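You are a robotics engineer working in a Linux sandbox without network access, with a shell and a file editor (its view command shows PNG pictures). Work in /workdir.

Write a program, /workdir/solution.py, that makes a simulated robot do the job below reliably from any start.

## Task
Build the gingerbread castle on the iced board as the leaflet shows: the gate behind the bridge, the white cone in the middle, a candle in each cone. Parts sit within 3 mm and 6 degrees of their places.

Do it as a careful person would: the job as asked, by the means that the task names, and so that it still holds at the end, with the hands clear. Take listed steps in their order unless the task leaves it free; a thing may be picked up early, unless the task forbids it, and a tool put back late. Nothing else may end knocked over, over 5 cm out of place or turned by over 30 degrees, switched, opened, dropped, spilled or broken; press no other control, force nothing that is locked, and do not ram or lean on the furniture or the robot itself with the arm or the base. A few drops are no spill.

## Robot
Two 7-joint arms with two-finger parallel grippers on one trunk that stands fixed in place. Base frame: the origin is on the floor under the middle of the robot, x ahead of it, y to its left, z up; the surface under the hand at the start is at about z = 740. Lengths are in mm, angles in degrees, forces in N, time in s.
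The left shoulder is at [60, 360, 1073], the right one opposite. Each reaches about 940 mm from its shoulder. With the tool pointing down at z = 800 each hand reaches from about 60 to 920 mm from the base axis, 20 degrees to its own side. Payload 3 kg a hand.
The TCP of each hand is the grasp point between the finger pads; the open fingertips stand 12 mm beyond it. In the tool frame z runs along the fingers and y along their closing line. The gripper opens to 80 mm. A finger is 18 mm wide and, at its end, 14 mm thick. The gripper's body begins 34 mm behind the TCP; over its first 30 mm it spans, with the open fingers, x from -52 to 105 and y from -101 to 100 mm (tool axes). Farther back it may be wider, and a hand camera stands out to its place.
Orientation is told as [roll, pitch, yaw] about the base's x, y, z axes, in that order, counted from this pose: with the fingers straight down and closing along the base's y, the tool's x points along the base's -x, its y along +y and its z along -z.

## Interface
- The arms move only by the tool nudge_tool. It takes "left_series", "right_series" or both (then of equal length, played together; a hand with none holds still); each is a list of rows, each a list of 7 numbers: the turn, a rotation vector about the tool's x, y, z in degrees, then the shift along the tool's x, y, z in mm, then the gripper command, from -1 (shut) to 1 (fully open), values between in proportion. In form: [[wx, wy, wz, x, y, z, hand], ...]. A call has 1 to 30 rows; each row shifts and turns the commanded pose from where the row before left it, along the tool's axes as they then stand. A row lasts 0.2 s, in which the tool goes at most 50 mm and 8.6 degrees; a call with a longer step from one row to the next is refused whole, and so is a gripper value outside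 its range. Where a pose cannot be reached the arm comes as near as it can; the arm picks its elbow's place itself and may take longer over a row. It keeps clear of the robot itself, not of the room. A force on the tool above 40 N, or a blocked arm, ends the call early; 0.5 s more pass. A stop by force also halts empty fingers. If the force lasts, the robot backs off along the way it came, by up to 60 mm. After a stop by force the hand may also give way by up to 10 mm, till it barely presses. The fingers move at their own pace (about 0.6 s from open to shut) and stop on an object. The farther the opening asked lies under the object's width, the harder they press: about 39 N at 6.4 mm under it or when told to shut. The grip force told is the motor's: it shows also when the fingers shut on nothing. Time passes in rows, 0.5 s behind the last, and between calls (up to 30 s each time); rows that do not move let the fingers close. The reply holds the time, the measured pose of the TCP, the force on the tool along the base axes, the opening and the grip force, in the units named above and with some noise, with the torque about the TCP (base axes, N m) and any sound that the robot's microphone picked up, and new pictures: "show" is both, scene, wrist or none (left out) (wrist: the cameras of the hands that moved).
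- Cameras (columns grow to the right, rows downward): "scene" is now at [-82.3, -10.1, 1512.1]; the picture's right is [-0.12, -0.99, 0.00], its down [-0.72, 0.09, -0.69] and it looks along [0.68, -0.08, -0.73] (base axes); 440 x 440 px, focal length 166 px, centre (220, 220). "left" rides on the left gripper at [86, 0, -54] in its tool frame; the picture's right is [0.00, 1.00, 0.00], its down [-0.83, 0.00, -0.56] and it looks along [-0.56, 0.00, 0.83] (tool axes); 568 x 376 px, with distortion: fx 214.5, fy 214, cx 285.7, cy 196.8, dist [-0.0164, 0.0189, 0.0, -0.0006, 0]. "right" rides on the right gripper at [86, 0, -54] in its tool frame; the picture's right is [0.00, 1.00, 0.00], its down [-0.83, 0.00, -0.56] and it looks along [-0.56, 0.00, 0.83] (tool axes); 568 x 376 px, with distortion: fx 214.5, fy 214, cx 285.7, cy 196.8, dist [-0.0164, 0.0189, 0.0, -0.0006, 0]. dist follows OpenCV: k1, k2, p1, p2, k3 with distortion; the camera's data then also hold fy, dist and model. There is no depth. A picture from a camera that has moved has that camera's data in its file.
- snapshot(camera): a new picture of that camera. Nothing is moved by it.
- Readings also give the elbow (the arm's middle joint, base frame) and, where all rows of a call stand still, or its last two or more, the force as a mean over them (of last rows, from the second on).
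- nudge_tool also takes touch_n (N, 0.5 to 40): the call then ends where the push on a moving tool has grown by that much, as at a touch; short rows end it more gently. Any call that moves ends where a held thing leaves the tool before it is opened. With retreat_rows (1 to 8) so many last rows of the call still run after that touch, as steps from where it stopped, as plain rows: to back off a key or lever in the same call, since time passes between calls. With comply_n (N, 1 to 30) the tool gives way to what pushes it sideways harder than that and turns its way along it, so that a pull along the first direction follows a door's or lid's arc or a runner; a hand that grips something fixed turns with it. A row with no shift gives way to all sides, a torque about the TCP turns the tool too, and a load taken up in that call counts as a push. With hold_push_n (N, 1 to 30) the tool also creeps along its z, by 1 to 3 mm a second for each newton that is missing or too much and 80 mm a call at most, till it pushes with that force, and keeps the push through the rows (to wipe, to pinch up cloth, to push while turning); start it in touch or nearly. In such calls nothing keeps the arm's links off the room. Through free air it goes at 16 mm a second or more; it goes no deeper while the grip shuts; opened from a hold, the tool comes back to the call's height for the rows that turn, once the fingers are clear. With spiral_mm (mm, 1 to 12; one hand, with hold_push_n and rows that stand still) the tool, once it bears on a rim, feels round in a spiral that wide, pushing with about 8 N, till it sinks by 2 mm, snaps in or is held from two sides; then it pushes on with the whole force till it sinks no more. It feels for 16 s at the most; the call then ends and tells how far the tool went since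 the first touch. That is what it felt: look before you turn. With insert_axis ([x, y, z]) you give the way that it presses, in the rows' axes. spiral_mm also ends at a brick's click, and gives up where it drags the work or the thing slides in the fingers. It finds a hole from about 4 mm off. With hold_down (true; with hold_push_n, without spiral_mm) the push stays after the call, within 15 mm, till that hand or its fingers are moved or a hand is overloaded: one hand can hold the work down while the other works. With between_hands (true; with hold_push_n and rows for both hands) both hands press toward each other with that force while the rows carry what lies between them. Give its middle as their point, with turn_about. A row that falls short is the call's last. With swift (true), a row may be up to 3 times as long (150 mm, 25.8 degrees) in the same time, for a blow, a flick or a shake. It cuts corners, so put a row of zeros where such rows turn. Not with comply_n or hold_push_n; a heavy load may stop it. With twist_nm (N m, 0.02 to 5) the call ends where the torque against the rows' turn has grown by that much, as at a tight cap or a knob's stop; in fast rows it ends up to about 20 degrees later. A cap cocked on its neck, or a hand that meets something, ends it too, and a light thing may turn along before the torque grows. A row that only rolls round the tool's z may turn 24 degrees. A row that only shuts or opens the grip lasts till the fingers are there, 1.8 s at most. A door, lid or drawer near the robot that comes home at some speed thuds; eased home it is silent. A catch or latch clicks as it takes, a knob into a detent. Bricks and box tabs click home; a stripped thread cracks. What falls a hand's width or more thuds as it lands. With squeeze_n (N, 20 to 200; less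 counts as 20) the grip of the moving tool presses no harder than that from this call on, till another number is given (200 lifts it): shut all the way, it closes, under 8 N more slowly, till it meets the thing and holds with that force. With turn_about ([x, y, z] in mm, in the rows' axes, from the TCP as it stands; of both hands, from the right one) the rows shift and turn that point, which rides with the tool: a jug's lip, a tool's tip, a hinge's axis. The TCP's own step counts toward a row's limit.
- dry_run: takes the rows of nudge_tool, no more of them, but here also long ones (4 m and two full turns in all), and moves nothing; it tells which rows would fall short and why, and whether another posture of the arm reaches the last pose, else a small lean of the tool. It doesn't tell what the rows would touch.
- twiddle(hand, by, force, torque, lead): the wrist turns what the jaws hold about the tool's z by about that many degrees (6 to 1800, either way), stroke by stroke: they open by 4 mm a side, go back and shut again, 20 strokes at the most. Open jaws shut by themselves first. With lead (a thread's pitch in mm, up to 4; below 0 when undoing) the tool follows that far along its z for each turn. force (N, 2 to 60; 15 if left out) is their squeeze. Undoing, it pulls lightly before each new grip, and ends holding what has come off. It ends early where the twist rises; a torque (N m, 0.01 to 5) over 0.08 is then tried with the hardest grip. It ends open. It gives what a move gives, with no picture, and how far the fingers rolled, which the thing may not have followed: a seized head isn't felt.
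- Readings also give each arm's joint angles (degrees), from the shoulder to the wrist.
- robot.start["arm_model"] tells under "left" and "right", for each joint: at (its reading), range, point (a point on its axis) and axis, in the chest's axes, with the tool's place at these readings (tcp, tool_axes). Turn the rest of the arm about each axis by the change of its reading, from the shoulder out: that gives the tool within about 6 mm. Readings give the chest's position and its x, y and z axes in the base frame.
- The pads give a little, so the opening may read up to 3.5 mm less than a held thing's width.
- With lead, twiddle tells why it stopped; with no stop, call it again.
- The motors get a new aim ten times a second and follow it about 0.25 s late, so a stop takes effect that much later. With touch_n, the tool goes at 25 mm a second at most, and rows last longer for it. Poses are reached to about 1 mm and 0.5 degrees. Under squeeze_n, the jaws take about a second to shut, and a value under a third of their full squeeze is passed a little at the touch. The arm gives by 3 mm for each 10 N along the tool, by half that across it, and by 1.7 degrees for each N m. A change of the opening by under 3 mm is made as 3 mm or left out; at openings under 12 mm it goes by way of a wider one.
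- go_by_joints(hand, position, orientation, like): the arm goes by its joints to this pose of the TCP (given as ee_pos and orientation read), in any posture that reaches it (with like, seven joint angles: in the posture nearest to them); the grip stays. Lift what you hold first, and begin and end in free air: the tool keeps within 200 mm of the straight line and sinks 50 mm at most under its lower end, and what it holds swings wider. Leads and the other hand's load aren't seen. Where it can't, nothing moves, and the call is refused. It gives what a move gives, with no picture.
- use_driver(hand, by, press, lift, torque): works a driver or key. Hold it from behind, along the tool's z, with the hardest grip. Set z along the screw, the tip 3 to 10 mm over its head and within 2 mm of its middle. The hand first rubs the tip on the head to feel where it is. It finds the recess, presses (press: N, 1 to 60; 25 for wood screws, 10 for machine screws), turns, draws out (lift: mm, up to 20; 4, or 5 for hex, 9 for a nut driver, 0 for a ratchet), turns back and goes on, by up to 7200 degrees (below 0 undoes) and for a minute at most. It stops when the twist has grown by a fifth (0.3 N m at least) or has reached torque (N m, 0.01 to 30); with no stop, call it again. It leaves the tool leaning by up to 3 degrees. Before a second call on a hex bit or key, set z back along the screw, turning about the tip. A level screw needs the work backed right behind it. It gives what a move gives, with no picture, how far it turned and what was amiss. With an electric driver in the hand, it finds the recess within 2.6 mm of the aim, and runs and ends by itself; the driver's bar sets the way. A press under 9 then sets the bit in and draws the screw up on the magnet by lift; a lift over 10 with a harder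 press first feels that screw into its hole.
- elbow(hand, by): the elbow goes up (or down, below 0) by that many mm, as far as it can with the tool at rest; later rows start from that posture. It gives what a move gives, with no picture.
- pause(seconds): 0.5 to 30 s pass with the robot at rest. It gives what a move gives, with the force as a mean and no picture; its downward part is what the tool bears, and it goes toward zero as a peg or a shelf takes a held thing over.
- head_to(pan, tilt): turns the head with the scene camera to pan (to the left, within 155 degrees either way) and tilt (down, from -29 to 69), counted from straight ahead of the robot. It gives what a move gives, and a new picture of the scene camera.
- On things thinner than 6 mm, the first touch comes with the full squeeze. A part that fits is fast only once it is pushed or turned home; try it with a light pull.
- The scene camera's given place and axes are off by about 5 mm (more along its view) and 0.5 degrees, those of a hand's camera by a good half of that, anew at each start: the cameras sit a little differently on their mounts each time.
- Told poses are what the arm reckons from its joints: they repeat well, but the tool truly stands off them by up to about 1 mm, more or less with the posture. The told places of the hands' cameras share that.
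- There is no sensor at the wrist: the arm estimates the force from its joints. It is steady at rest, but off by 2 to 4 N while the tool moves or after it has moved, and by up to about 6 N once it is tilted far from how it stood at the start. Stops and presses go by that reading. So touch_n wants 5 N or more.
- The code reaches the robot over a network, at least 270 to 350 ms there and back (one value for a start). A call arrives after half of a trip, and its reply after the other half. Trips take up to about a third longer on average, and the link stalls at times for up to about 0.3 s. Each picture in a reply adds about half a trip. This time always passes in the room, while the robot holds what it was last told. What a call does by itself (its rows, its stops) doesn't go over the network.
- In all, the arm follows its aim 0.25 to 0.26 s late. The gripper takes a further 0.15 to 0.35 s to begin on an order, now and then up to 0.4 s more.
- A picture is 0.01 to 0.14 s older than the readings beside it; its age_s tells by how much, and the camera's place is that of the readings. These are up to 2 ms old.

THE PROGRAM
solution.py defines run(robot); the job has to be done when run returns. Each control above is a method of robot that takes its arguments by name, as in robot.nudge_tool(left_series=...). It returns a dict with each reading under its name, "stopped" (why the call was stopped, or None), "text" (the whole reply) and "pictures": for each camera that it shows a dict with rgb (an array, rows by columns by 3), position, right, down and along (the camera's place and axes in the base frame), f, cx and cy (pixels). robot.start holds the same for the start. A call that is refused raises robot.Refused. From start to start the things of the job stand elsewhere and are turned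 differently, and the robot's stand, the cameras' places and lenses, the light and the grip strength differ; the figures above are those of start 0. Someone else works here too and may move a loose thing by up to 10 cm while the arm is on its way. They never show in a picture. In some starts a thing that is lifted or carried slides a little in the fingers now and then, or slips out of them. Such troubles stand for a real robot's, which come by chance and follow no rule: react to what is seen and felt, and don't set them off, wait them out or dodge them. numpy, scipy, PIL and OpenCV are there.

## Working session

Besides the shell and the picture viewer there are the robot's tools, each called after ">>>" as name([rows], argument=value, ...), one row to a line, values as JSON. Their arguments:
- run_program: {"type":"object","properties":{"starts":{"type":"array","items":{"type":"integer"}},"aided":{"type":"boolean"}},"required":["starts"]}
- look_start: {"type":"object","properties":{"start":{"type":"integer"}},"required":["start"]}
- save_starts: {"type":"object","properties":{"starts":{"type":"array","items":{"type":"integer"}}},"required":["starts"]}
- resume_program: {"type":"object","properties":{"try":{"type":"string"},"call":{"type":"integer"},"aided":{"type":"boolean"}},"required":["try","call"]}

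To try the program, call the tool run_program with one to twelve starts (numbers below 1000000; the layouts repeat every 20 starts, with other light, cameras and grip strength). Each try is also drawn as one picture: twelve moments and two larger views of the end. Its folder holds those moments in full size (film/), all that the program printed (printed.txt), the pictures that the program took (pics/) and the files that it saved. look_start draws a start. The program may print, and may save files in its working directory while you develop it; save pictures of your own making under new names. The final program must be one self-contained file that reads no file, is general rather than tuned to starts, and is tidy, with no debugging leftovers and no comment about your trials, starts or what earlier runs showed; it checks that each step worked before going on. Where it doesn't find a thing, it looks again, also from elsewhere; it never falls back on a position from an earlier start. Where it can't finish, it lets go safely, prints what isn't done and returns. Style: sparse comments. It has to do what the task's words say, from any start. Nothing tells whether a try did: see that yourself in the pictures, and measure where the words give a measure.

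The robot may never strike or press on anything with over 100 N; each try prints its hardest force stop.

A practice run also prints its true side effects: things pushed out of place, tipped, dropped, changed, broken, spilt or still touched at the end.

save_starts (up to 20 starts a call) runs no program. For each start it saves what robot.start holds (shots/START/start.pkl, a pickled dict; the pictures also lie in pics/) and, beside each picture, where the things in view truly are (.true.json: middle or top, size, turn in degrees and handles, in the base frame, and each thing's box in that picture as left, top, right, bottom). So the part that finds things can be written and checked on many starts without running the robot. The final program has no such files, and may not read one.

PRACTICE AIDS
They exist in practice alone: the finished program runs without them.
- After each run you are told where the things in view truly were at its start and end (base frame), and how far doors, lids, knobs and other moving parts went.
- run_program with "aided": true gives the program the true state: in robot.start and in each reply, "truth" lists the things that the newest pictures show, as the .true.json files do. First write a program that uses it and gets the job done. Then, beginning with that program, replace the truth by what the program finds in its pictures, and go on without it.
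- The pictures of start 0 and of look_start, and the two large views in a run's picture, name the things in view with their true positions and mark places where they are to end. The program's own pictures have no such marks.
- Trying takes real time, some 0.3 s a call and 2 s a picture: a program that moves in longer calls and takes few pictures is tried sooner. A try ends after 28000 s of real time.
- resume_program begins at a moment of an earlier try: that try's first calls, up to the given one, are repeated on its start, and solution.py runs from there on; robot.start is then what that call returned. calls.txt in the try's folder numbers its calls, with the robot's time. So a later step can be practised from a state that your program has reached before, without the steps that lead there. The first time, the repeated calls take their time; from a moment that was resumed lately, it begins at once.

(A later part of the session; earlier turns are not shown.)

>>> run_program(starts=[208,209,210,211,212,213,214,215,216,217,218,219])

```text
start 208: the program ran to its end; ended at 1005 s after 503 calls; force stops 0; side effects: none; picture: runs/039_start208/film.png
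truly, at the start (base frame, mm): iced cake board middle [595.0, -15.0, 749.0], turned -96.0 degrees; big gingerbread tower middle [668.0, 282.0, 800.0], turned -90.0 degrees; grooved gingerbread tower middle [668.0, 372.0, 790.0], turned -90.0 degrees; grooved gingerbread tower middle [668.0, 192.0, 790.0], turned -90.0 degrees; grooved gingerbread tower middle [588.0, 372.0, 790.0], turned 0.0 degrees; grooved gingerbread tower middle [588.0, 192.0, 790.0], turned 90.0 degrees; gingerbread gate panel middle [613.0, -296.0, 777.0], turned -92.0 degrees; gingerbread window panel middle [671.0, -299.0, 777.0], turned -92.0 degrees; gingerbread window panel middle [555.0, -294.0, 777.0], turned -92.0 degrees; gingerbread window panel middle [497.0, -292.0, 777.0], turned -92.0 degrees; pink wafer cone middle [511.0, 373.0, 769.0], turned -90.0 degrees; birthday candle middle [434.0, -210.0, 772.0], turned -92.0 degrees; pink wafer cone middle [511.0, 193.0, 769.0], turned -90.0 degrees; birthday candle middle [432.0, -249.0, 772.0], turned -92.0 degrees; pink wafer cone middle [438.0, 373.0, 769.0], turned -90.0 degrees; birthday candle middle [431.0, -289.0, 772.0], turned -92.0 degrees
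truly, at the end (base frame, mm): iced cake board middle [595.0, -15.0, 749.0], turned -96.0 degrees; big gingerbread tower middle [617.0, -18.0, 808.0], turned -96.0 degrees; grooved gingerbread tower middle [685.0, 37.0, 798.0], turned 174.0 degrees; grooved gingerbread tower middle [562.0, 51.0, 798.0], turned -97.0 degrees; grooved gingerbread tower middle [672.0, -86.0, 798.0], turned 84.0 degrees; grooved gingerbread tower middle [549.0, -72.0, 798.0], turned -6.0 degrees; gingerbread gate panel middle [555.0, -11.0, 791.0], turned -96.0 degrees; gingerbread window panel middle [610.0, -79.0, 791.0], turned 174.0 degrees; gingerbread window panel middle [624.0, 44.0, 791.0], turned 173.0 degrees; gingerbread window panel middle [678.0, -25.0, 791.0], turned -96.0 degrees; pink wafer cone middle [562.0, 52.0, 862.0], turned -112.0 degrees; birthday candle middle [617.0, -17.0, 921.0], turned -67.0 degrees; pink wafer cone middle [686.0, 37.0, 862.0], turned -96.0 degrees; birthday candle middle [672.0, -86.0, 901.0], turned -83.0 degrees; pink wafer cone middle [549.0, -73.0, 862.0], turned -127.0 degrees; birthday candle middle [562.0, 52.0, 901.0], turned -66.0 degrees
The castle is built.

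start 209: the program ran to its end; ended at 1005 s after 506 calls; force stops 0; side effects: none; picture: runs/039_start209/film.png
truly, at the start (base frame, mm): iced cake board middle [603.0, -8.0, 749.0], turned -93.0 degrees; big gingerbread tower middle [673.0, 290.0, 800.0], turned -87.0 degrees; grooved gingerbread tower middle [669.0, 380.0, 790.0], turned -87.0 degrees; grooved gingerbread tower middle [677.0, 200.0, 790.0], turned -87.0 degrees; grooved gingerbread tower middle [589.0, 376.0, 790.0], turned 3.0 degrees; grooved gingerbread tower middle [597.0, 197.0, 790.0], turned 93.0 degrees; gingerbread gate panel middle [679.0, -374.0, 777.0], turned -88.0 degrees; gingerbread window panel middle [737.0, -372.0, 777.0], turned -88.0 degrees; gingerbread window panel middle [621.0, -376.0, 777.0], turned -88.0 degrees; gingerbread window panel middle [563.0, -378.0, 777.0], turned -88.0 degrees; pink wafer cone middle [512.0, 373.0, 769.0], turned -87.0 degrees; pink wafer cone middle [521.0, 193.0, 769.0], turned -87.0 degrees; birthday candle middle [496.0, -340.0, 772.0], turned -88.0 degrees; pink wafer cone middle [439.0, 370.0, 769.0], turned -87.0 degrees; birthday candle middle [497.0, -380.0, 772.0], turned -88.0 degrees; pink wafer cone middle [444.0, 280.0, 769.0], turned -87.0 degrees
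truly, at the end (base frame, mm): iced cake board middle [603.0, -8.0, 749.0], turned -93.0 degrees; big gingerbread tower middle [624.0, -9.0, 808.0], turned -93.0 degrees; grooved gingerbread tower middle [690.0, 50.0, 798.0], turned 177.0 degrees; grooved gingerbread tower middle [566.0, 57.0, 798.0], turned -93.0 degrees; grooved gingerbread tower middle [683.0, -74.0, 798.0], turned 87.0 degrees; grooved gingerbread tower middle [559.0, -67.0, 798.0], turned -3.0 degrees; gingerbread gate panel middle [562.0, -6.0, 791.0], turned -93.0 degrees; gingerbread window panel middle [687.0, -12.0, 791.0], turned -93.0 degrees; gingerbread window panel middle [628.0, 54.0, 791.0], turned 177.0 degrees; gingerbread window panel middle [620.0, -70.0, 791.0], turned 177.0 degrees; pink wafer cone middle [566.0, 57.0, 862.0], turned -46.0 degrees; birthday candle middle [689.0, 50.0, 901.0], turned -74.0 degrees; pink wafer cone middle [689.0, 50.0, 862.0], turned -106.0 degrees; birthday candle middle [560.0, -68.0, 901.0], turned -60.0 degrees; pink wafer cone middle [559.0, -68.0, 862.0], turned -121.0 degrees; pink wafer cone middle [684.0, -74.0, 862.0], turned -45.0 degrees
The castle is built.

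start 210: the program ran to its end; ended at 1035 s after 506 calls; force stops 0; side effects: none; picture: runs/039_start210/film.png
truly, at the start (base frame, mm): iced cake board middle [626.0, -12.0, 749.0], turned -90.0 degrees; big gingerbread tower middle [728.0, 288.0, 800.0], turned -99.0 degrees; grooved gingerbread tower middle [743.0, 377.0, 790.0], turned -99.0 degrees; grooved gingerbread tower middle [713.0, 200.0, 790.0], turned -99.0 degrees; grooved gingerbread tower middle [664.0, 390.0, 790.0], turned -9.0 degrees; grooved gingerbread tower middle [634.0, 213.0, 790.0], turned 81.0 degrees; gingerbread gate panel middle [690.0, -351.0, 777.0], turned -88.0 degrees; gingerbread window panel middle [748.0, -349.0, 777.0], turned -88.0 degrees; gingerbread window panel middle [632.0, -354.0, 777.0], turned -88.0 degrees; gingerbread window panel middle [574.0, -356.0, 777.0], turned -88.0 degrees; pink wafer cone middle [588.0, 403.0, 769.0], turned -99.0 degrees; birthday candle middle [505.0, -278.0, 772.0], turned -88.0 degrees; pink wafer cone middle [558.0, 226.0, 769.0], turned -99.0 degrees; birthday candle middle [506.0, -318.0, 772.0], turned -88.0 degrees; pink wafer cone middle [516.0, 415.0, 769.0], turned -99.0 degrees; birthday candle middle [508.0, -358.0, 772.0], turned -88.0 degrees
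truly, at the end (base frame, mm): iced cake board middle [626.0, -12.0, 749.0], turned -90.0 degrees; big gingerbread tower middle [649.0, -12.0, 808.0], turned -180.0 degrees; grooved gingerbread tower middle [710.0, 51.0, 798.0], turned -180.0 degrees; grooved gingerbread tower middle [586.0, 50.0, 798.0], turned -90.0 degrees; grooved gingerbread tower middle [587.0, -74.0, 798.0], turned 1.0 degrees; grooved gingerbread tower middle [710.0, -73.0, 798.0], turned 90.0 degrees; gingerbread gate panel middle [585.0, -11.0, 791.0], turned -90.0 degrees; gingerbread window panel middle [648.0, -74.0, 791.0], turned -180.0 degrees; gingerbread window panel middle [710.0, -12.0, 791.0], turned -90.0 degrees; gingerbread window panel middle [647.0, 50.0, 791.0], turned -180.0 degrees; pink wafer cone middle [586.0, -74.0, 862.0], turned 126.0 degrees; birthday candle middle [586.0, 50.0, 901.0], turned -56.0 degrees; pink wafer cone middle [710.0, -74.0, 862.0], turned -115.0 degrees; birthday candle middle [648.0, -12.0, 921.0], turned -57.0 degrees; pink wafer cone middle [586.0, 50.0, 862.0], turned 140.0 degrees; birthday candle middle [711.0, 51.0, 901.0], turned -57.0 degrees
The castle is built.

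start 211: the program ran to its end; ended at 1102 s after 539 calls; force stops 0; side effects: none; picture: runs/039_start211/film.png
truly, at the start (base frame, mm): iced cake board middle [602.0, -86.0, 749.0], turned -101.0 degrees; big gingerbread tower middle [672.0, 211.0, 800.0], turned -88.0 degrees; grooved gingerbread tower middle [669.0, 301.0, 790.0], turned -88.0 degrees; grooved gingerbread tower middle [675.0, 121.0, 790.0], turned -88.0 degrees; grooved gingerbread tower middle [589.0, 298.0, 790.0], turned 2.0 degrees; grooved gingerbread tower middle [595.0, 118.0, 790.0], turned 92.0 degrees; gingerbread gate panel middle [620.0, -405.0, 777.0], turned -94.0 degrees; gingerbread window panel middle [678.0, -409.0, 777.0], turned -94.0 degrees; gingerbread window panel middle [562.0, -401.0, 777.0], turned -94.0 degrees; gingerbread window panel middle [505.0, -396.0, 777.0], turned -94.0 degrees; pink wafer cone middle [512.0, 295.0, 769.0], turned -88.0 degrees; birthday candle middle [445.0, -311.0, 772.0], turned -94.0 degrees; pink wafer cone middle [518.0, 115.0, 769.0], turned -88.0 degrees; birthday candle middle [442.0, -351.0, 772.0], turned -94.0 degrees; pink wafer cone middle [439.0, 293.0, 769.0], turned -88.0 degrees; birthday candle middle [439.0, -391.0, 772.0], turned -94.0 degrees
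truly, at the end (base frame, mm): iced cake board middle [602.0, -86.0, 749.0], turned -101.0 degrees; big gingerbread tower middle [624.0, -91.0, 808.0], turned -101.0 degrees; grooved gingerbread tower middle [550.0, -139.0, 798.0], turned -11.0 degrees; grooved gingerbread tower middle [672.0, -163.0, 798.0], turned 79.0 degrees; grooved gingerbread tower middle [574.0, -18.0, 798.0], turned -101.0 degrees; grooved gingerbread tower middle [696.0, -41.0, 798.0], turned 169.0 degrees; gingerbread gate panel middle [562.0, -79.0, 791.0], turned -101.0 degrees; gingerbread window panel middle [634.0, -29.0, 791.0], turned 169.0 degrees; gingerbread window panel middle [611.0, -151.0, 791.0], turned 169.0 degrees; gingerbread window panel middle [684.0, -101.0, 791.0], turned -101.0 degrees; pink wafer cone middle [574.0, -17.0, 862.0], turned -130.0 degrees; birthday candle middle [624.0, -90.0, 921.0], turned -81.0 degrees; pink wafer cone middle [696.0, -42.0, 862.0], turned -113.0 degrees; birthday candle middle [696.0, -42.0, 901.0], turned -60.0 degrees; pink wafer cone middle [551.0, -139.0, 862.0], turned -173.0 degrees; birthday candle middle [551.0, -138.0, 901.0], turned -83.0 degrees
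Setback: not sitting right: candle.
The castle is built.

start 212: the program ran to its end; ended at 1024 s after 517 calls; force stops 0; side effects: none; picture: runs/039_start212/film.png
truly, at the start (base frame, mm): iced cake board middle [589.0, 13.0, 749.0], turned -83.0 degrees; big gingerbread tower middle [671.0, 332.0, 800.0], turned -87.0 degrees; grooved gingerbread tower middle [666.0, 422.0, 790.0], turned -87.0 degrees; grooved gingerbread tower middle [676.0, 242.0, 790.0], turned -87.0 degrees; grooved gingerbread tower middle [586.0, 418.0, 790.0], turned 3.0 degrees; grooved gingerbread tower middle [596.0, 238.0, 790.0], turned 93.0 degrees; gingerbread gate panel middle [633.0, -268.0, 777.0], turned -92.0 degrees; gingerbread window panel middle [691.0, -269.0, 777.0], turned -92.0 degrees; gingerbread window panel middle [575.0, -266.0, 777.0], turned -92.0 degrees; gingerbread window panel middle [517.0, -264.0, 777.0], turned -92.0 degrees; pink wafer cone middle [509.0, 413.0, 769.0], turned -87.0 degrees; pink wafer cone middle [519.0, 234.0, 769.0], turned -87.0 degrees; pink wafer cone middle [436.0, 409.0, 769.0], turned -87.0 degrees; pink wafer cone middle [441.0, 319.0, 769.0], turned -87.0 degrees; white wafer cone middle [514.0, 323.0, 769.0], turned -87.0 degrees; chocolate bridge middle [591.0, 328.0, 752.0], turned -87.0 degrees
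truly, at the end (base frame, mm): iced cake board middle [589.0, 13.0, 749.0], turned -83.0 degrees; big gingerbread tower middle [612.0, 15.0, 808.0], turned -83.0 degrees; grooved gingerbread tower middle [665.0, 85.0, 798.0], turned -173.0 degrees; grooved gingerbread tower middle [541.0, 69.0, 798.0], turned -82.0 degrees; grooved gingerbread tower middle [558.0, -54.0, 798.0], turned 7.0 degrees; grooved gingerbread tower middle [681.0, -39.0, 798.0], turned 97.0 degrees; gingerbread gate panel middle [550.0, 8.0, 791.0], turned -83.0 degrees; gingerbread window panel middle [603.0, 77.0, 791.0], turned -173.0 degrees; gingerbread window panel middle [619.0, -46.0, 791.0], turned -173.0 degrees; gingerbread window panel middle [673.0, 24.0, 791.0], turned -82.0 degrees; pink wafer cone middle [558.0, -54.0, 862.0], turned -49.0 degrees; birthday candle middle [559.0, -55.0, 901.0], turned -71.0 degrees; pink wafer cone middle [680.0, -38.0, 862.0], turned -109.0 degrees; birthday candle middle [664.0, 85.0, 901.0], turned -56.0 degrees; pink wafer cone middle [542.0, 69.0, 862.0], turned -126.0 degrees; birthday candle middle [681.0, -38.0, 901.0], turned -71.0 degrees
Setback: the gate has slipped out of the hand.
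The castle is built.

start 213: the program ran to its end; ended at 1002 s after 518 calls; force stops 0; side effects: none; picture: runs/039_start213/film.png
truly, at the start (base frame, mm): iced cake board middle [624.0, -33.0, 749.0], turned -96.0 degrees; big gingerbread tower middle [735.0, 248.0, 800.0], turned -92.0 degrees; grooved gingerbread tower middle [738.0, 338.0, 790.0], turned -92.0 degrees; grooved gingerbread tower middle [732.0, 158.0, 790.0], turned -92.0 degrees; grooved gingerbread tower middle [659.0, 341.0, 790.0], turned -2.0 degrees; grooved gingerbread tower middle [652.0, 161.0, 790.0], turned 88.0 degrees; gingerbread gate panel middle [677.0, -361.0, 777.0], turned -91.0 degrees; gingerbread window panel middle [735.0, -361.0, 777.0], turned -91.0 degrees; gingerbread window panel middle [619.0, -360.0, 777.0], turned -91.0 degrees; gingerbread window panel middle [561.0, -360.0, 777.0], turned -91.0 degrees; pink wafer cone middle [582.0, 343.0, 769.0], turned -92.0 degrees; birthday candle middle [496.0, -279.0, 772.0], turned -91.0 degrees; pink wafer cone middle [575.0, 164.0, 769.0], turned -92.0 degrees; birthday candle middle [496.0, -319.0, 772.0], turned -91.0 degrees; pink wafer cone middle [509.0, 346.0, 769.0], turned -92.0 degrees; birthday candle middle [495.0, -359.0, 772.0], turned -91.0 degrees
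truly, at the end (base frame, mm): iced cake board middle [624.0, -34.0, 749.0], turned -96.0 degrees; big gingerbread tower middle [645.0, -35.0, 808.0], turned -95.0 degrees; grooved gingerbread tower middle [713.0, 20.0, 798.0], turned 174.0 degrees; grooved gingerbread tower middle [590.0, 32.0, 798.0], turned -96.0 degrees; grooved gingerbread tower middle [701.0, -104.0, 798.0], turned 85.0 degrees; grooved gingerbread tower middle [578.0, -91.0, 798.0], turned -5.0 degrees; gingerbread gate panel middle [584.0, -30.0, 791.0], turned -96.0 degrees; gingerbread window panel middle [639.0, -98.0, 791.0], turned 174.0 degrees; gingerbread window panel middle [708.0, -43.0, 791.0], turned -95.0 degrees; gingerbread window panel middle [651.0, 26.0, 791.0], turned 174.0 degrees; pink wafer cone middle [590.0, 32.0, 862.0], turned -113.0 degrees; birthday candle middle [702.0, -104.0, 901.0], turned -79.0 degrees; pink wafer cone middle [713.0, 20.0, 862.0], turned -97.0 degrees; birthday candle middle [646.0, -35.0, 921.0], turned -66.0 degrees; pink wafer cone middle [578.0, -91.0, 862.0], turned -37.0 degrees; pink wafer cone middle [701.0, -104.0, 862.0], turned -53.0 degrees
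Setback: the wall has slipped out of the hand.
The castle is built.

start 214: the program ran to its end; ended at 1079 s after 534 calls; force stops 0; side effects: none; picture: runs/039_start214/film.png
truly, at the start (base frame, mm): iced cake board middle [713.0, -189.0, 749.0], turned -83.0 degrees; big gingerbread tower middle [769.0, 117.0, 800.0], turned -92.0 degrees; grooved gingerbread tower middle [773.0, 207.0, 790.0], turned -92.0 degrees; grooved gingerbread tower middle [765.0, 27.0, 790.0], turned -92.0 degrees; grooved gingerbread tower middle [693.0, 210.0, 790.0], turned -2.0 degrees; grooved gingerbread tower middle [685.0, 30.0, 790.0], turned 88.0 degrees; gingerbread gate panel middle [720.0, -490.0, 777.0], turned -91.0 degrees; gingerbread window panel middle [778.0, -491.0, 777.0], turned -91.0 degrees; gingerbread window panel middle [662.0, -489.0, 777.0], turned -91.0 degrees; gingerbread window panel middle [604.0, -489.0, 777.0], turned -91.0 degrees; pink wafer cone middle [616.0, 214.0, 769.0], turned -92.0 degrees; birthday candle middle [539.0, -408.0, 772.0], turned -91.0 degrees; pink wafer cone middle [608.0, 34.0, 769.0], turned -92.0 degrees; birthday candle middle [539.0, -448.0, 772.0], turned -91.0 degrees; pink wafer cone middle [543.0, 217.0, 769.0], turned -92.0 degrees; birthday candle middle [538.0, -488.0, 772.0], turned -91.0 degrees
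truly, at the end (base frame, mm): iced cake board middle [713.0, -189.0, 749.0], turned -83.0 degrees; big gingerbread tower middle [734.0, -186.0, 808.0], turned -83.0 degrees; grooved gingerbread tower middle [666.0, -132.0, 798.0], turned -83.0 degrees; grooved gingerbread tower middle [788.0, -117.0, 798.0], turned -174.0 degrees; grooved gingerbread tower middle [681.0, -255.0, 798.0], turned 8.0 degrees; grooved gingerbread tower middle [804.0, -239.0, 798.0], turned 97.0 degrees; gingerbread gate panel middle [673.0, -193.0, 791.0], turned -83.0 degrees; gingerbread window panel middle [797.0, -178.0, 791.0], turned -83.0 degrees; gingerbread window panel middle [742.0, -247.0, 791.0], turned -173.0 degrees; gingerbread window panel middle [726.0, -125.0, 791.0], turned -173.0 degrees; pink wafer cone middle [666.0, -132.0, 862.0], turned -71.0 degrees; birthday candle middle [680.0, -255.0, 901.0], turned -84.0 degrees; pink wafer cone middle [804.0, -239.0, 862.0], turned -115.0 degrees; birthday candle middle [789.0, -116.0, 901.0], turned -79.0 degrees; pink wafer cone middle [680.0, -255.0, 862.0], turned -70.0 degrees; birthday candle middle [665.0, -131.0, 901.0], turned -69.0 degrees
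The castle is built.

start 215: the program ran to its end; ended at 1020 s after 503 calls; force stops 0; side effects: none; picture: runs/039_start215/film.png
truly, at the start (base frame, mm): iced cake board middle [639.0, -81.0, 749.0], turned -101.0 degrees; big gingerbread tower middle [742.0, 240.0, 800.0], turned -87.0 degrees; grooved gingerbread tower middle [738.0, 330.0, 790.0], turned -87.0 degrees; grooved gingerbread tower middle [746.0, 150.0, 790.0], turned -87.0 degrees; grooved gingerbread tower middle [658.0, 326.0, 790.0], turned 3.0 degrees; grooved gingerbread tower middle [666.0, 146.0, 790.0], turned 93.0 degrees; gingerbread gate panel middle [723.0, -422.0, 777.0], turned -90.0 degrees; gingerbread window panel middle [781.0, -422.0, 777.0], turned -90.0 degrees; gingerbread window panel middle [665.0, -422.0, 777.0], turned -90.0 degrees; gingerbread window panel middle [607.0, -422.0, 777.0], turned -90.0 degrees; pink wafer cone middle [581.0, 323.0, 769.0], turned -87.0 degrees; birthday candle middle [541.0, -342.0, 772.0], turned -90.0 degrees; pink wafer cone middle [589.0, 143.0, 769.0], turned -87.0 degrees; birthday candle middle [541.0, -382.0, 772.0], turned -90.0 degrees; pink wafer cone middle [508.0, 319.0, 769.0], turned -87.0 degrees; birthday candle middle [541.0, -422.0, 772.0], turned -90.0 degrees
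truly, at the end (base frame, mm): iced cake board middle [639.0, -81.0, 749.0], turned -101.0 degrees; big gingerbread tower middle [661.0, -85.0, 808.0], turned -101.0 degrees; grooved gingerbread tower middle [710.0, -157.0, 798.0], turned 80.0 degrees; grooved gingerbread tower middle [611.0, -12.0, 798.0], turned -101.0 degrees; grooved gingerbread tower middle [589.0, -135.0, 798.0], turned -10.0 degrees; grooved gingerbread tower middle [733.0, -35.0, 798.0], turned 169.0 degrees; gingerbread gate panel middle [600.0, -73.0, 791.0], turned -100.0 degrees; gingerbread window panel middle [722.0, -96.0, 791.0], turned -101.0 degrees; gingerbread window panel middle [672.0, -24.0, 791.0], turned 169.0 degrees; gingerbread window panel middle [650.0, -145.0, 791.0], turned 169.0 degrees; pink wafer cone middle [610.0, -11.0, 862.0], turned -52.0 degrees; pink wafer cone middle [732.0, -35.0, 862.0], turned -113.0 degrees; birthday candle middle [611.0, -11.0, 901.0], turned -57.0 degrees; pink wafer cone middle [588.0, -134.0, 862.0], turned -38.0 degrees; birthday candle middle [711.0, -157.0, 901.0], turned -71.0 degrees; pink wafer cone middle [711.0, -157.0, 862.0], turned -53.0 degrees
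The castle is built.

start 216: the program ran to its end; ended at 1015 s after 514 calls; force stops 0; side effects: none; picture: runs/039_start216/film.png
truly, at the start (base frame, mm): iced cake board middle [500.0, 10.0, 749.0], turned -85.0 degrees; big gingerbread tower middle [647.0, 354.0, 800.0], turned -90.0 degrees; grooved gingerbread tower middle [648.0, 444.0, 790.0], turned -90.0 degrees; grooved gingerbread tower middle [647.0, 264.0, 790.0], turned -90.0 degrees; grooved gingerbread tower middle [568.0, 445.0, 790.0], turned 0.0 degrees; grooved gingerbread tower middle [567.0, 265.0, 790.0], turned 90.0 degrees; gingerbread gate panel middle [578.0, -274.0, 777.0], turned -87.0 degrees; gingerbread window panel middle [636.0, -271.0, 777.0], turned -87.0 degrees; gingerbread window panel middle [520.0, -278.0, 777.0], turned -87.0 degrees; gingerbread window panel middle [462.0, -281.0, 777.0], turned -87.0 degrees; pink wafer cone middle [491.0, 445.0, 769.0], turned -90.0 degrees; pink wafer cone middle [490.0, 265.0, 769.0], turned -90.0 degrees; pink wafer cone middle [418.0, 446.0, 769.0], turned -90.0 degrees; pink wafer cone middle [417.0, 356.0, 769.0], turned -90.0 degrees; white wafer cone middle [490.0, 355.0, 769.0], turned -90.0 degrees; chocolate bridge middle [567.0, 355.0, 752.0], turned -90.0 degrees
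truly, at the end (base frame, mm): iced cake board middle [500.0, 10.0, 749.0], turned -85.0 degrees; big gingerbread tower middle [522.0, 12.0, 808.0], turned -85.0 degrees; grooved gingerbread tower middle [579.0, 79.0, 798.0], turned -175.0 degrees; grooved gingerbread tower middle [455.0, 69.0, 798.0], turned -85.0 degrees; grooved gingerbread tower middle [466.0, -56.0, 798.0], turned 5.0 degrees; grooved gingerbread tower middle [589.0, -44.0, 798.0], turned 94.0 degrees; gingerbread gate panel middle [460.0, 6.0, 791.0], turned -85.0 degrees; gingerbread window panel middle [516.0, 75.0, 791.0], turned -175.0 degrees; gingerbread window panel middle [528.0, -50.0, 791.0], turned -175.0 degrees; gingerbread window panel middle [585.0, 17.0, 791.0], turned -85.0 degrees; pink wafer cone middle [579.0, 80.0, 862.0], turned -101.0 degrees; birthday candle middle [579.0, 79.0, 901.0], turned -53.0 degrees; pink wafer cone middle [590.0, -45.0, 862.0], turned -115.0 degrees; birthday candle middle [466.0, -55.0, 901.0], turned -67.0 degrees; pink wafer cone middle [455.0, 70.0, 862.0], turned -130.0 degrees; birthday candle middle [590.0, -45.0, 901.0], turned -66.0 degrees
The castle is built.

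start 217: the program ran to its end; ended at 987 s after 499 calls; force stops 0; side effects: none; picture: runs/039_start217/film.png
truly, at the start (base frame, mm): iced cake board middle [709.0, -93.0, 749.0], turned -83.0 degrees; big gingerbread tower middle [820.0, 212.0, 800.0], turned -88.0 degrees; grooved gingerbread tower middle [816.0, 302.0, 790.0], turned -88.0 degrees; grooved gingerbread tower middle [824.0, 122.0, 790.0], turned -88.0 degrees; grooved gingerbread tower middle [736.0, 298.0, 790.0], turned 2.0 degrees; grooved gingerbread tower middle [744.0, 118.0, 790.0], turned 92.0 degrees; gingerbread gate panel middle [768.0, -432.0, 777.0], turned -89.0 degrees; gingerbread window panel middle [826.0, -431.0, 777.0], turned -89.0 degrees; gingerbread window panel middle [710.0, -433.0, 777.0], turned -89.0 degrees; gingerbread window panel middle [652.0, -434.0, 777.0], turned -89.0 degrees; pink wafer cone middle [659.0, 295.0, 769.0], turned -88.0 degrees; birthday candle middle [585.0, -355.0, 772.0], turned -89.0 degrees; pink wafer cone middle [667.0, 115.0, 769.0], turned -88.0 degrees; birthday candle middle [586.0, -395.0, 772.0], turned -89.0 degrees; pink wafer cone middle [587.0, 292.0, 769.0], turned -88.0 degrees; birthday candle middle [586.0, -435.0, 772.0], turned -89.0 degrees
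truly, at the end (base frame, mm): iced cake board middle [709.0, -93.0, 749.0], turned -83.0 degrees; big gingerbread tower middle [730.0, -90.0, 808.0], turned -83.0 degrees; grooved gingerbread tower middle [661.0, -37.0, 798.0], turned -82.0 degrees; grooved gingerbread tower middle [784.0, -21.0, 798.0], turned -174.0 degrees; grooved gingerbread tower middle [677.0, -160.0, 798.0], turned 7.0 degrees; grooved gingerbread tower middle [801.0, -143.0, 798.0], turned 97.0 degrees; gingerbread gate panel middle [669.0, -98.0, 791.0], turned -82.0 degrees; gingerbread window panel middle [721.0, -28.0, 791.0], turned -172.0 degrees; gingerbread window panel middle [792.0, -82.0, 791.0], turned -82.0 degrees; gingerbread window panel middle [738.0, -152.0, 791.0], turned -173.0 degrees; pink wafer cone middle [677.0, -160.0, 862.0], turned -81.0 degrees; birthday candle middle [677.0, -160.0, 901.0], turned -66.0 degrees; pink wafer cone middle [800.0, -143.0, 862.0], turned -110.0 degrees; birthday candle middle [661.0, -36.0, 901.0], turned -66.0 degrees; pink wafer cone middle [661.0, -36.0, 862.0], turned -125.0 degrees; birthday candle middle [799.0, -143.0, 901.0], turned -67.0 degrees
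The castle is built.

start 218: the program ran to its end; ended at 990 s after 493 calls; force stops 0; side effects: none; picture: runs/039_start218/film.png
truly, at the start (base frame, mm): iced cake board middle [629.0, -83.0, 749.0], turned -79.0 degrees; big gingerbread tower middle [721.0, 230.0, 800.0], turned -84.0 degrees; grooved gingerbread tower middle [712.0, 320.0, 790.0], turned -84.0 degrees; grooved gingerbread tower middle [731.0, 141.0, 790.0], turned -84.0 degrees; grooved gingerbread tower middle [633.0, 311.0, 790.0], turned 6.0 degrees; grooved gingerbread tower middle [651.0, 132.0, 790.0], turned 96.0 degrees; gingerbread gate panel middle [679.0, -370.0, 777.0], turned -91.0 degrees; gingerbread window panel middle [737.0, -371.0, 777.0], turned -91.0 degrees; gingerbread window panel middle [621.0, -369.0, 777.0], turned -91.0 degrees; gingerbread window panel middle [563.0, -368.0, 777.0], turned -91.0 degrees; pink wafer cone middle [556.0, 303.0, 769.0], turned -84.0 degrees; pink wafer cone middle [575.0, 124.0, 769.0], turned -84.0 degrees; pink wafer cone middle [483.0, 296.0, 769.0], turned -84.0 degrees; pink wafer cone middle [493.0, 206.0, 769.0], turned -84.0 degrees; white wafer cone middle [565.0, 214.0, 769.0], turned -84.0 degrees; chocolate bridge middle [642.0, 222.0, 752.0], turned -84.0 degrees
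truly, at the end (base frame, mm): iced cake board middle [629.0, -83.0, 749.0], turned -79.0 degrees; big gingerbread tower middle [651.0, -78.0, 808.0], turned -79.0 degrees; grooved gingerbread tower middle [700.0, -6.0, 798.0], turned -169.0 degrees; grooved gingerbread tower middle [579.0, -29.0, 798.0], turned -79.0 degrees; grooved gingerbread tower middle [601.0, -151.0, 798.0], turned 10.0 degrees; grooved gingerbread tower middle [724.0, -129.0, 798.0], turned 100.0 degrees; gingerbread gate panel middle [591.0, -90.0, 791.0], turned -79.0 degrees; gingerbread window panel middle [640.0, -18.0, 791.0], turned -169.0 degrees; gingerbread window panel middle [663.0, -140.0, 791.0], turned -170.0 degrees; gingerbread window panel middle [712.0, -67.0, 791.0], turned -80.0 degrees; pink wafer cone middle [602.0, -150.0, 862.0], turned -134.0 degrees; birthday candle middle [578.0, -28.0, 901.0], turned -78.0 degrees; pink wafer cone middle [724.0, -129.0, 862.0], turned -103.0 degrees; birthday candle middle [722.0, -129.0, 901.0], turned -66.0 degrees; pink wafer cone middle [578.0, -29.0, 862.0], turned -134.0 degrees; birthday candle middle [701.0, -5.0, 901.0], turned -66.0 degrees
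The castle is built.

start 219: the program ran to its end; ended at 1123 s after 548 calls; force stops 0; side effects: none; picture: runs/039_start219/film.png
truly, at the start (base frame, mm): iced cake board middle [613.0, 76.0, 749.0], turned -103.0 degrees; big gingerbread tower middle [734.0, 398.0, 800.0], turned -88.0 degrees; grooved gingerbread tower middle [731.0, 488.0, 790.0], turned -88.0 degrees; grooved gingerbread tower middle [737.0, 308.0, 790.0], turned -88.0 degrees; grooved gingerbread tower middle [651.0, 485.0, 790.0], turned 2.0 degrees; grooved gingerbread tower middle [657.0, 305.0, 790.0], turned 92.0 degrees; gingerbread gate panel middle [689.0, -236.0, 777.0], turned -94.0 degrees; gingerbread window panel middle [747.0, -240.0, 777.0], turned -94.0 degrees; gingerbread window panel middle [632.0, -232.0, 777.0], turned -94.0 degrees; gingerbread window panel middle [574.0, -228.0, 777.0], turned -94.0 degrees; pink wafer cone middle [574.0, 483.0, 769.0], turned -88.0 degrees; birthday candle middle [514.0, -143.0, 772.0], turned -94.0 degrees; pink wafer cone middle [580.0, 303.0, 769.0], turned -88.0 degrees; birthday candle middle [511.0, -183.0, 772.0], turned -94.0 degrees; pink wafer cone middle [501.0, 480.0, 769.0], turned -88.0 degrees; birthday candle middle [508.0, -223.0, 772.0], turned -94.0 degrees
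truly, at the end (base frame, mm): iced cake board middle [613.0, 76.0, 749.0], turned -103.0 degrees; big gingerbread tower middle [634.0, 71.0, 808.0], turned 167.0 degrees; grooved gingerbread tower middle [709.0, 117.0, 798.0], turned 167.0 degrees; grooved gingerbread tower middle [561.0, 25.0, 798.0], turned -13.0 degrees; grooved gingerbread tower middle [588.0, 145.0, 798.0], turned -103.0 degrees; grooved gingerbread tower middle [681.0, -3.0, 798.0], turned 77.0 degrees; gingerbread gate panel middle [574.0, 84.0, 791.0], turned -102.0 degrees; gingerbread window panel middle [621.0, 10.0, 791.0], turned -13.0 degrees; gingerbread window panel middle [650.0, 131.0, 791.0], turned -13.0 degrees; gingerbread window panel middle [696.0, 58.0, 791.0], turned -103.0 degrees; pink wafer cone middle [681.0, -3.0, 862.0], turned -41.0 degrees; birthday candle middle [709.0, 118.0, 901.0], turned -63.0 degrees; pink wafer cone middle [710.0, 118.0, 862.0], turned -86.0 degrees; birthday candle middle [681.0, -2.0, 901.0], turned -79.0 degrees; pink wafer cone middle [589.0, 145.0, 862.0], turned 154.0 degrees; birthday candle middle [589.0, 146.0, 901.0], turned -78.0 degrees
Setback: not found: pink cone.
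The castle is built.
```

```bash
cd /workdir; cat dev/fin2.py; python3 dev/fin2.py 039
```

```text
# last hand pictures of hook-less runs: fin2.py PREFIX
exec(open('/workdir/dev/data.py').read())
runs=sorted(glob.glob(f'/workdir/runs/{sys.argv[1]}*'))
for part in range(0,len(runs),6):
    ims=[]
    for run in runs[part:part+6]:
        for f in sorted(glob.glob(run+'/pics/*.png'))[-3:-1]:
            im=np.array(Image.open(f).convert('RGB'))[::-1,::-1][30:290,150:420]
            im=cv2.resize(np.ascontiguousarray(im),None,fx=1.35,fy=1.35,interpolation=cv2.INTER_CUBIC);cv2.putText(im,run[-3:],(4,16),0,.55,(255,255,0),2);ims.append(im)
    montage(ims,4,out=f'/workdir/dev/a{part//6+1}.png',rot=False)
```

View /workdir/dev/a1.png

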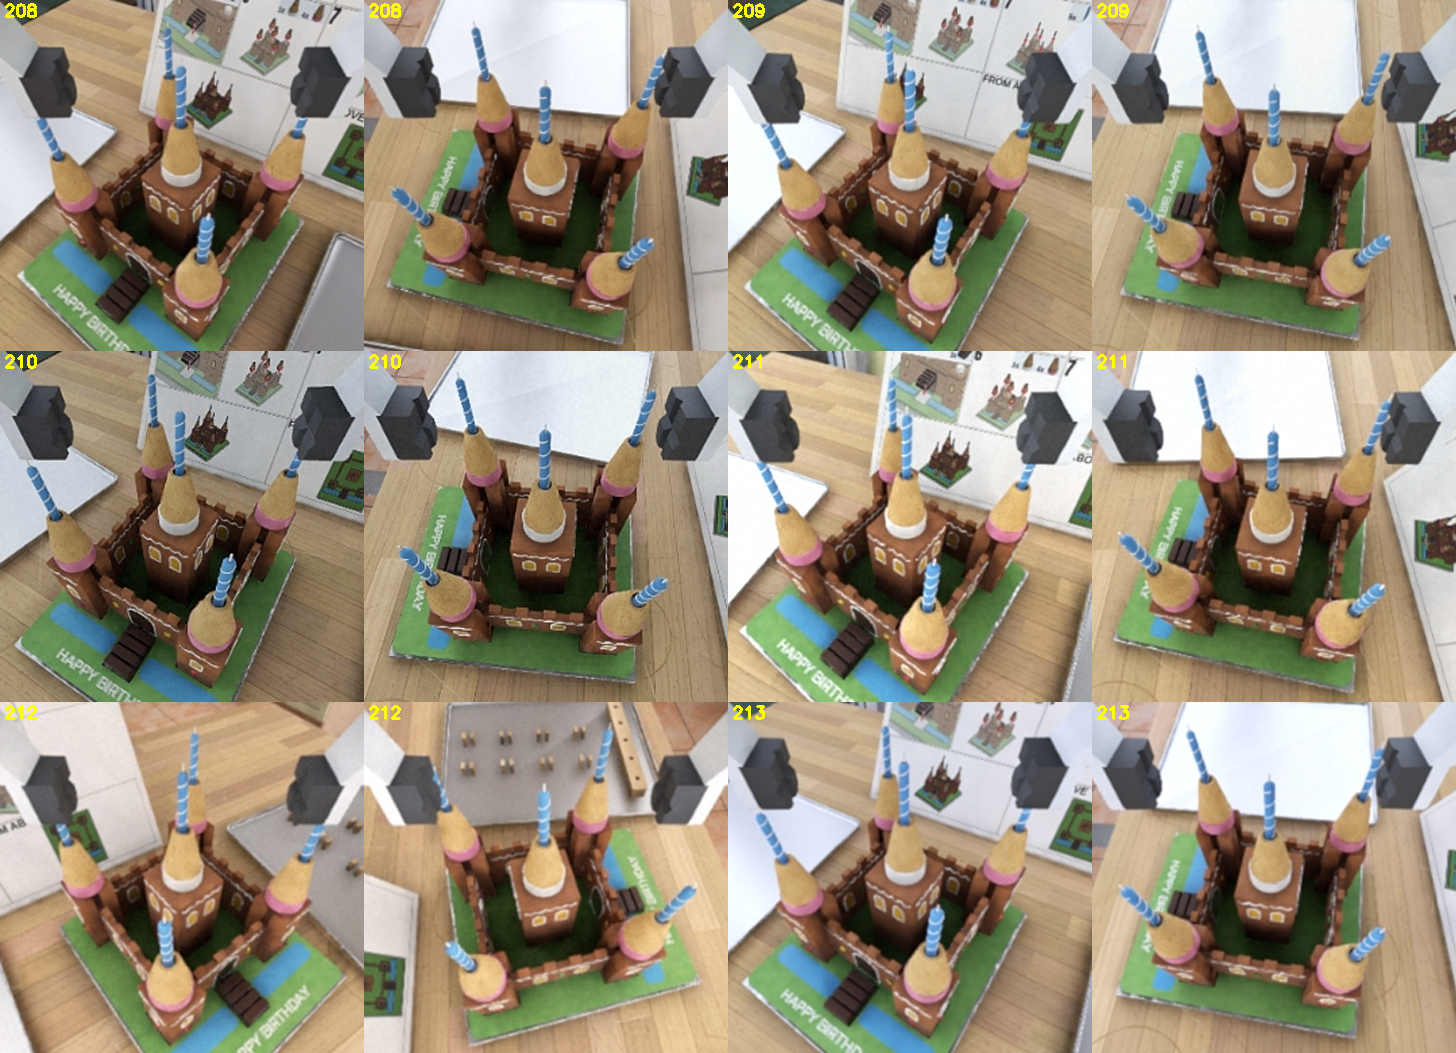

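View /workdir/dev/a2.png

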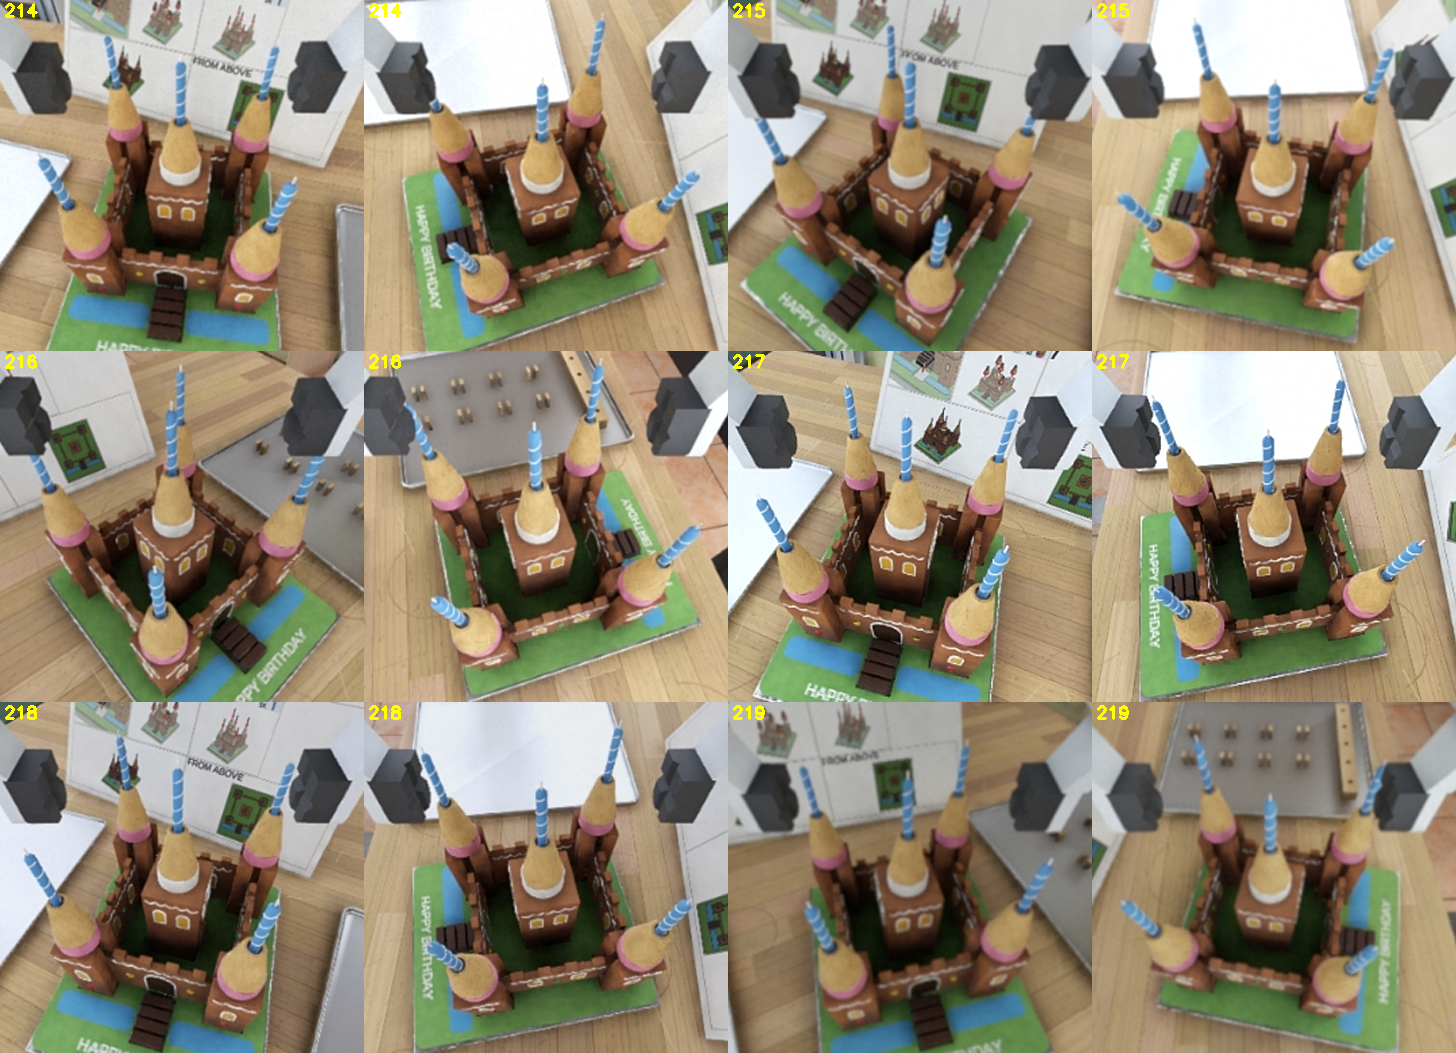

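```bash
cd /workdir; ls runs/039_start211 runs/039_start211/film; cat runs/039_start211/printed.txt; ls runs/039_start211/pics | tail -5; ls runs/039_start211/pics | wc -l; grep -n "def leaflet" -A28 src/*.py; head -c 1500 runs/039_start211/calls.txt
```

```text
runs/039_start211:
calls.txt
film
film.png
pics
printed.txt
solution.py

runs/039_start211/film:
00_0s.png
01_40s.png
02_75s.png
03_135s.png
04_190s.png
05_262s.png
06_363s.png
07_505s.png
08_662s.png
09_818s.png
10_955s.png
11_1102s.png
Setback: not sitting right: candle.
The castle is built.
592_right.png
594_right.json
594_right.png
596_right.json
596_right.png
296
src/60_plan.py:79:def leaflet():
src/60_plan.py-80-    floor = -UP * POCKET_DEPTH
src/60_plan.py-81-    keep = Place(1, "keep", floor)
src/60_plan.py-82-    towers = [Place(2, "tower", at + floor, 90 * k) for k, at in enumerate(CORNERS)]
src/60_plan.py-83-    panels = [Place(3, "wall" if k else "gate", (CORNERS[k] + CORNERS[k - 3]) / 2, 90 * k, (towers[k], towers[k - 3]))
src/60_plan.py-84-              for k in range(4)]
src/60_plan.py-85-    cones = [Place(5, "pink cone", t.pose[:3, 3] + UP * 85, on=(t,)) for t in towers]
src/60_plan.py-86-    cones.append(Place(5, "white cone", floor + UP * 105, on=(keep,)))
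src/60_plan.py-87-    candles = [Place(6, "candle", c.pose[:3, 3] + UP * 36, on=(c,)) for c in cones]
src/60_plan.py-88-    return [keep, *towers, *panels, Place(4, "bridge", BRIDGE_AT + floor), *cones, *candles]
src/60_plan.py-89-
src/60_plan.py-90-
src/60_plan.py-91-def gap_between(shape, pose, others, limit=12.0):
src/60_plan.py-92-    """The least distance, up to limit, from a shape to others; below zero where they overlap."""
src/60_plan.py-93-    points, gap = apply(pose, shape.probes), limit
src/60_plan.py-94-    for other, place in others:
src/60_plan.py-95-        near = np.linalg.norm(points - apply(place, other.middle), axis=1) < other.radius + 25
src/60_plan.py-96-        if near.any():
src/60_plan.py-97-            gap = min(gap, other.distance(place, points[near]).min(),
src/60_plan.py-98-                      shape.distance(pose, apply(place, other.probes)).min())
src/60_plan.py-99-        if gap < -30:
src/60_plan.py-100-            break
src/60_plan.py-101-    return gap
src/60_plan.py-102-
src/60_plan.py-103-
src/60_plan.py-104-def opening_for(thing):
src/60_plan.py-105-    part = PARTS[thing.kind]
src/60_plan.py-106-    return part.width + 7 if thing.lying and part.thin else part.before
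src/60_plan.py-107-
1 3.1 s nudge_tool
2 5.3 s nudge_tool
3 6.4 s nudge_tool
4 9.6 s nudge_tool
5 10.6 s nudge_tool
6 13.9 s nudge_tool
7 15.3 s go_by_joints
8 16.4 s nudge_tool
9 20.8 s nudge_tool
10 21.9 s nudge_tool
11 25.6 s nudge_tool
12 26.6 s nudge_tool
13 31.5 s nudge_tool
14 32.5 s nudge_tool
15 40.5 s nudge_tool
16 44.2 s nudge_tool
17 45.8 s go_by_joints
18 46.9 s nudge_tool
19 50.1 s nudge_tool
20 51.5 s go_by_joints
21 52.6 s nudge_tool
22 55.8 s nudge_tool
23 57.2 s go_by_joints
24 58.3 s nudge_tool
25 62.5 s nudge_tool
26 63.6 s nudge_tool
27 67.2 s nudge_tool
28 68.3 s nudge_tool
29 73.2 s nudge_tool
30 74.6 s go_by_joints
31 75.7 s nudge_tool
32 84.2 s nudge_tool
33 85.5 s go_by_joints
34 88.3 s nudge_tool
35 89.4 s nudge_tool
36 93.0 s nudge_tool
37 94.0 s nudge_tool
38 98.9 s nudge_tool
39 99.9 s nudge_tool
40 104.1 s nudge_tool
41 105.5 s go_by_joints
42 106.6 s nudge_tool
43 110.2 s nudge_tool
44 111.3 s nudge_tool
45 116.2 s nudge_tool
46 117.2 s nudge_tool
47 122.2 s nudge_tool
48 122.5 s dry_run
49 126.8 s nudge_tool
50 127.8 s nudge_tool
51 131.5 s nudge_tool
52 132.6 s nudge_tool
53 135.0 s nudge_tool
54 136.4 s nudge_tool
55 138.3 s nudge_tool
56 139.6 s go_by_joints
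57 142.3 s nudge_tool
58 143.3 s nudge_tool
59 145.6 s nudge_tool
60 147.2 s nudge_tool
61 148.2 s nudge_tool
62 150.2 s nudge_tool
63 151.3 s nudge_tool
64 153.3 s nudge_tool
65 155.0 s nudge_tool
66 157.7 s nudge_tool
67 158.7 s nudge_tool
68 163.4 s nudge_tool
69 167.0 s nudge_tool
70 168.8 s nudge_tool
```

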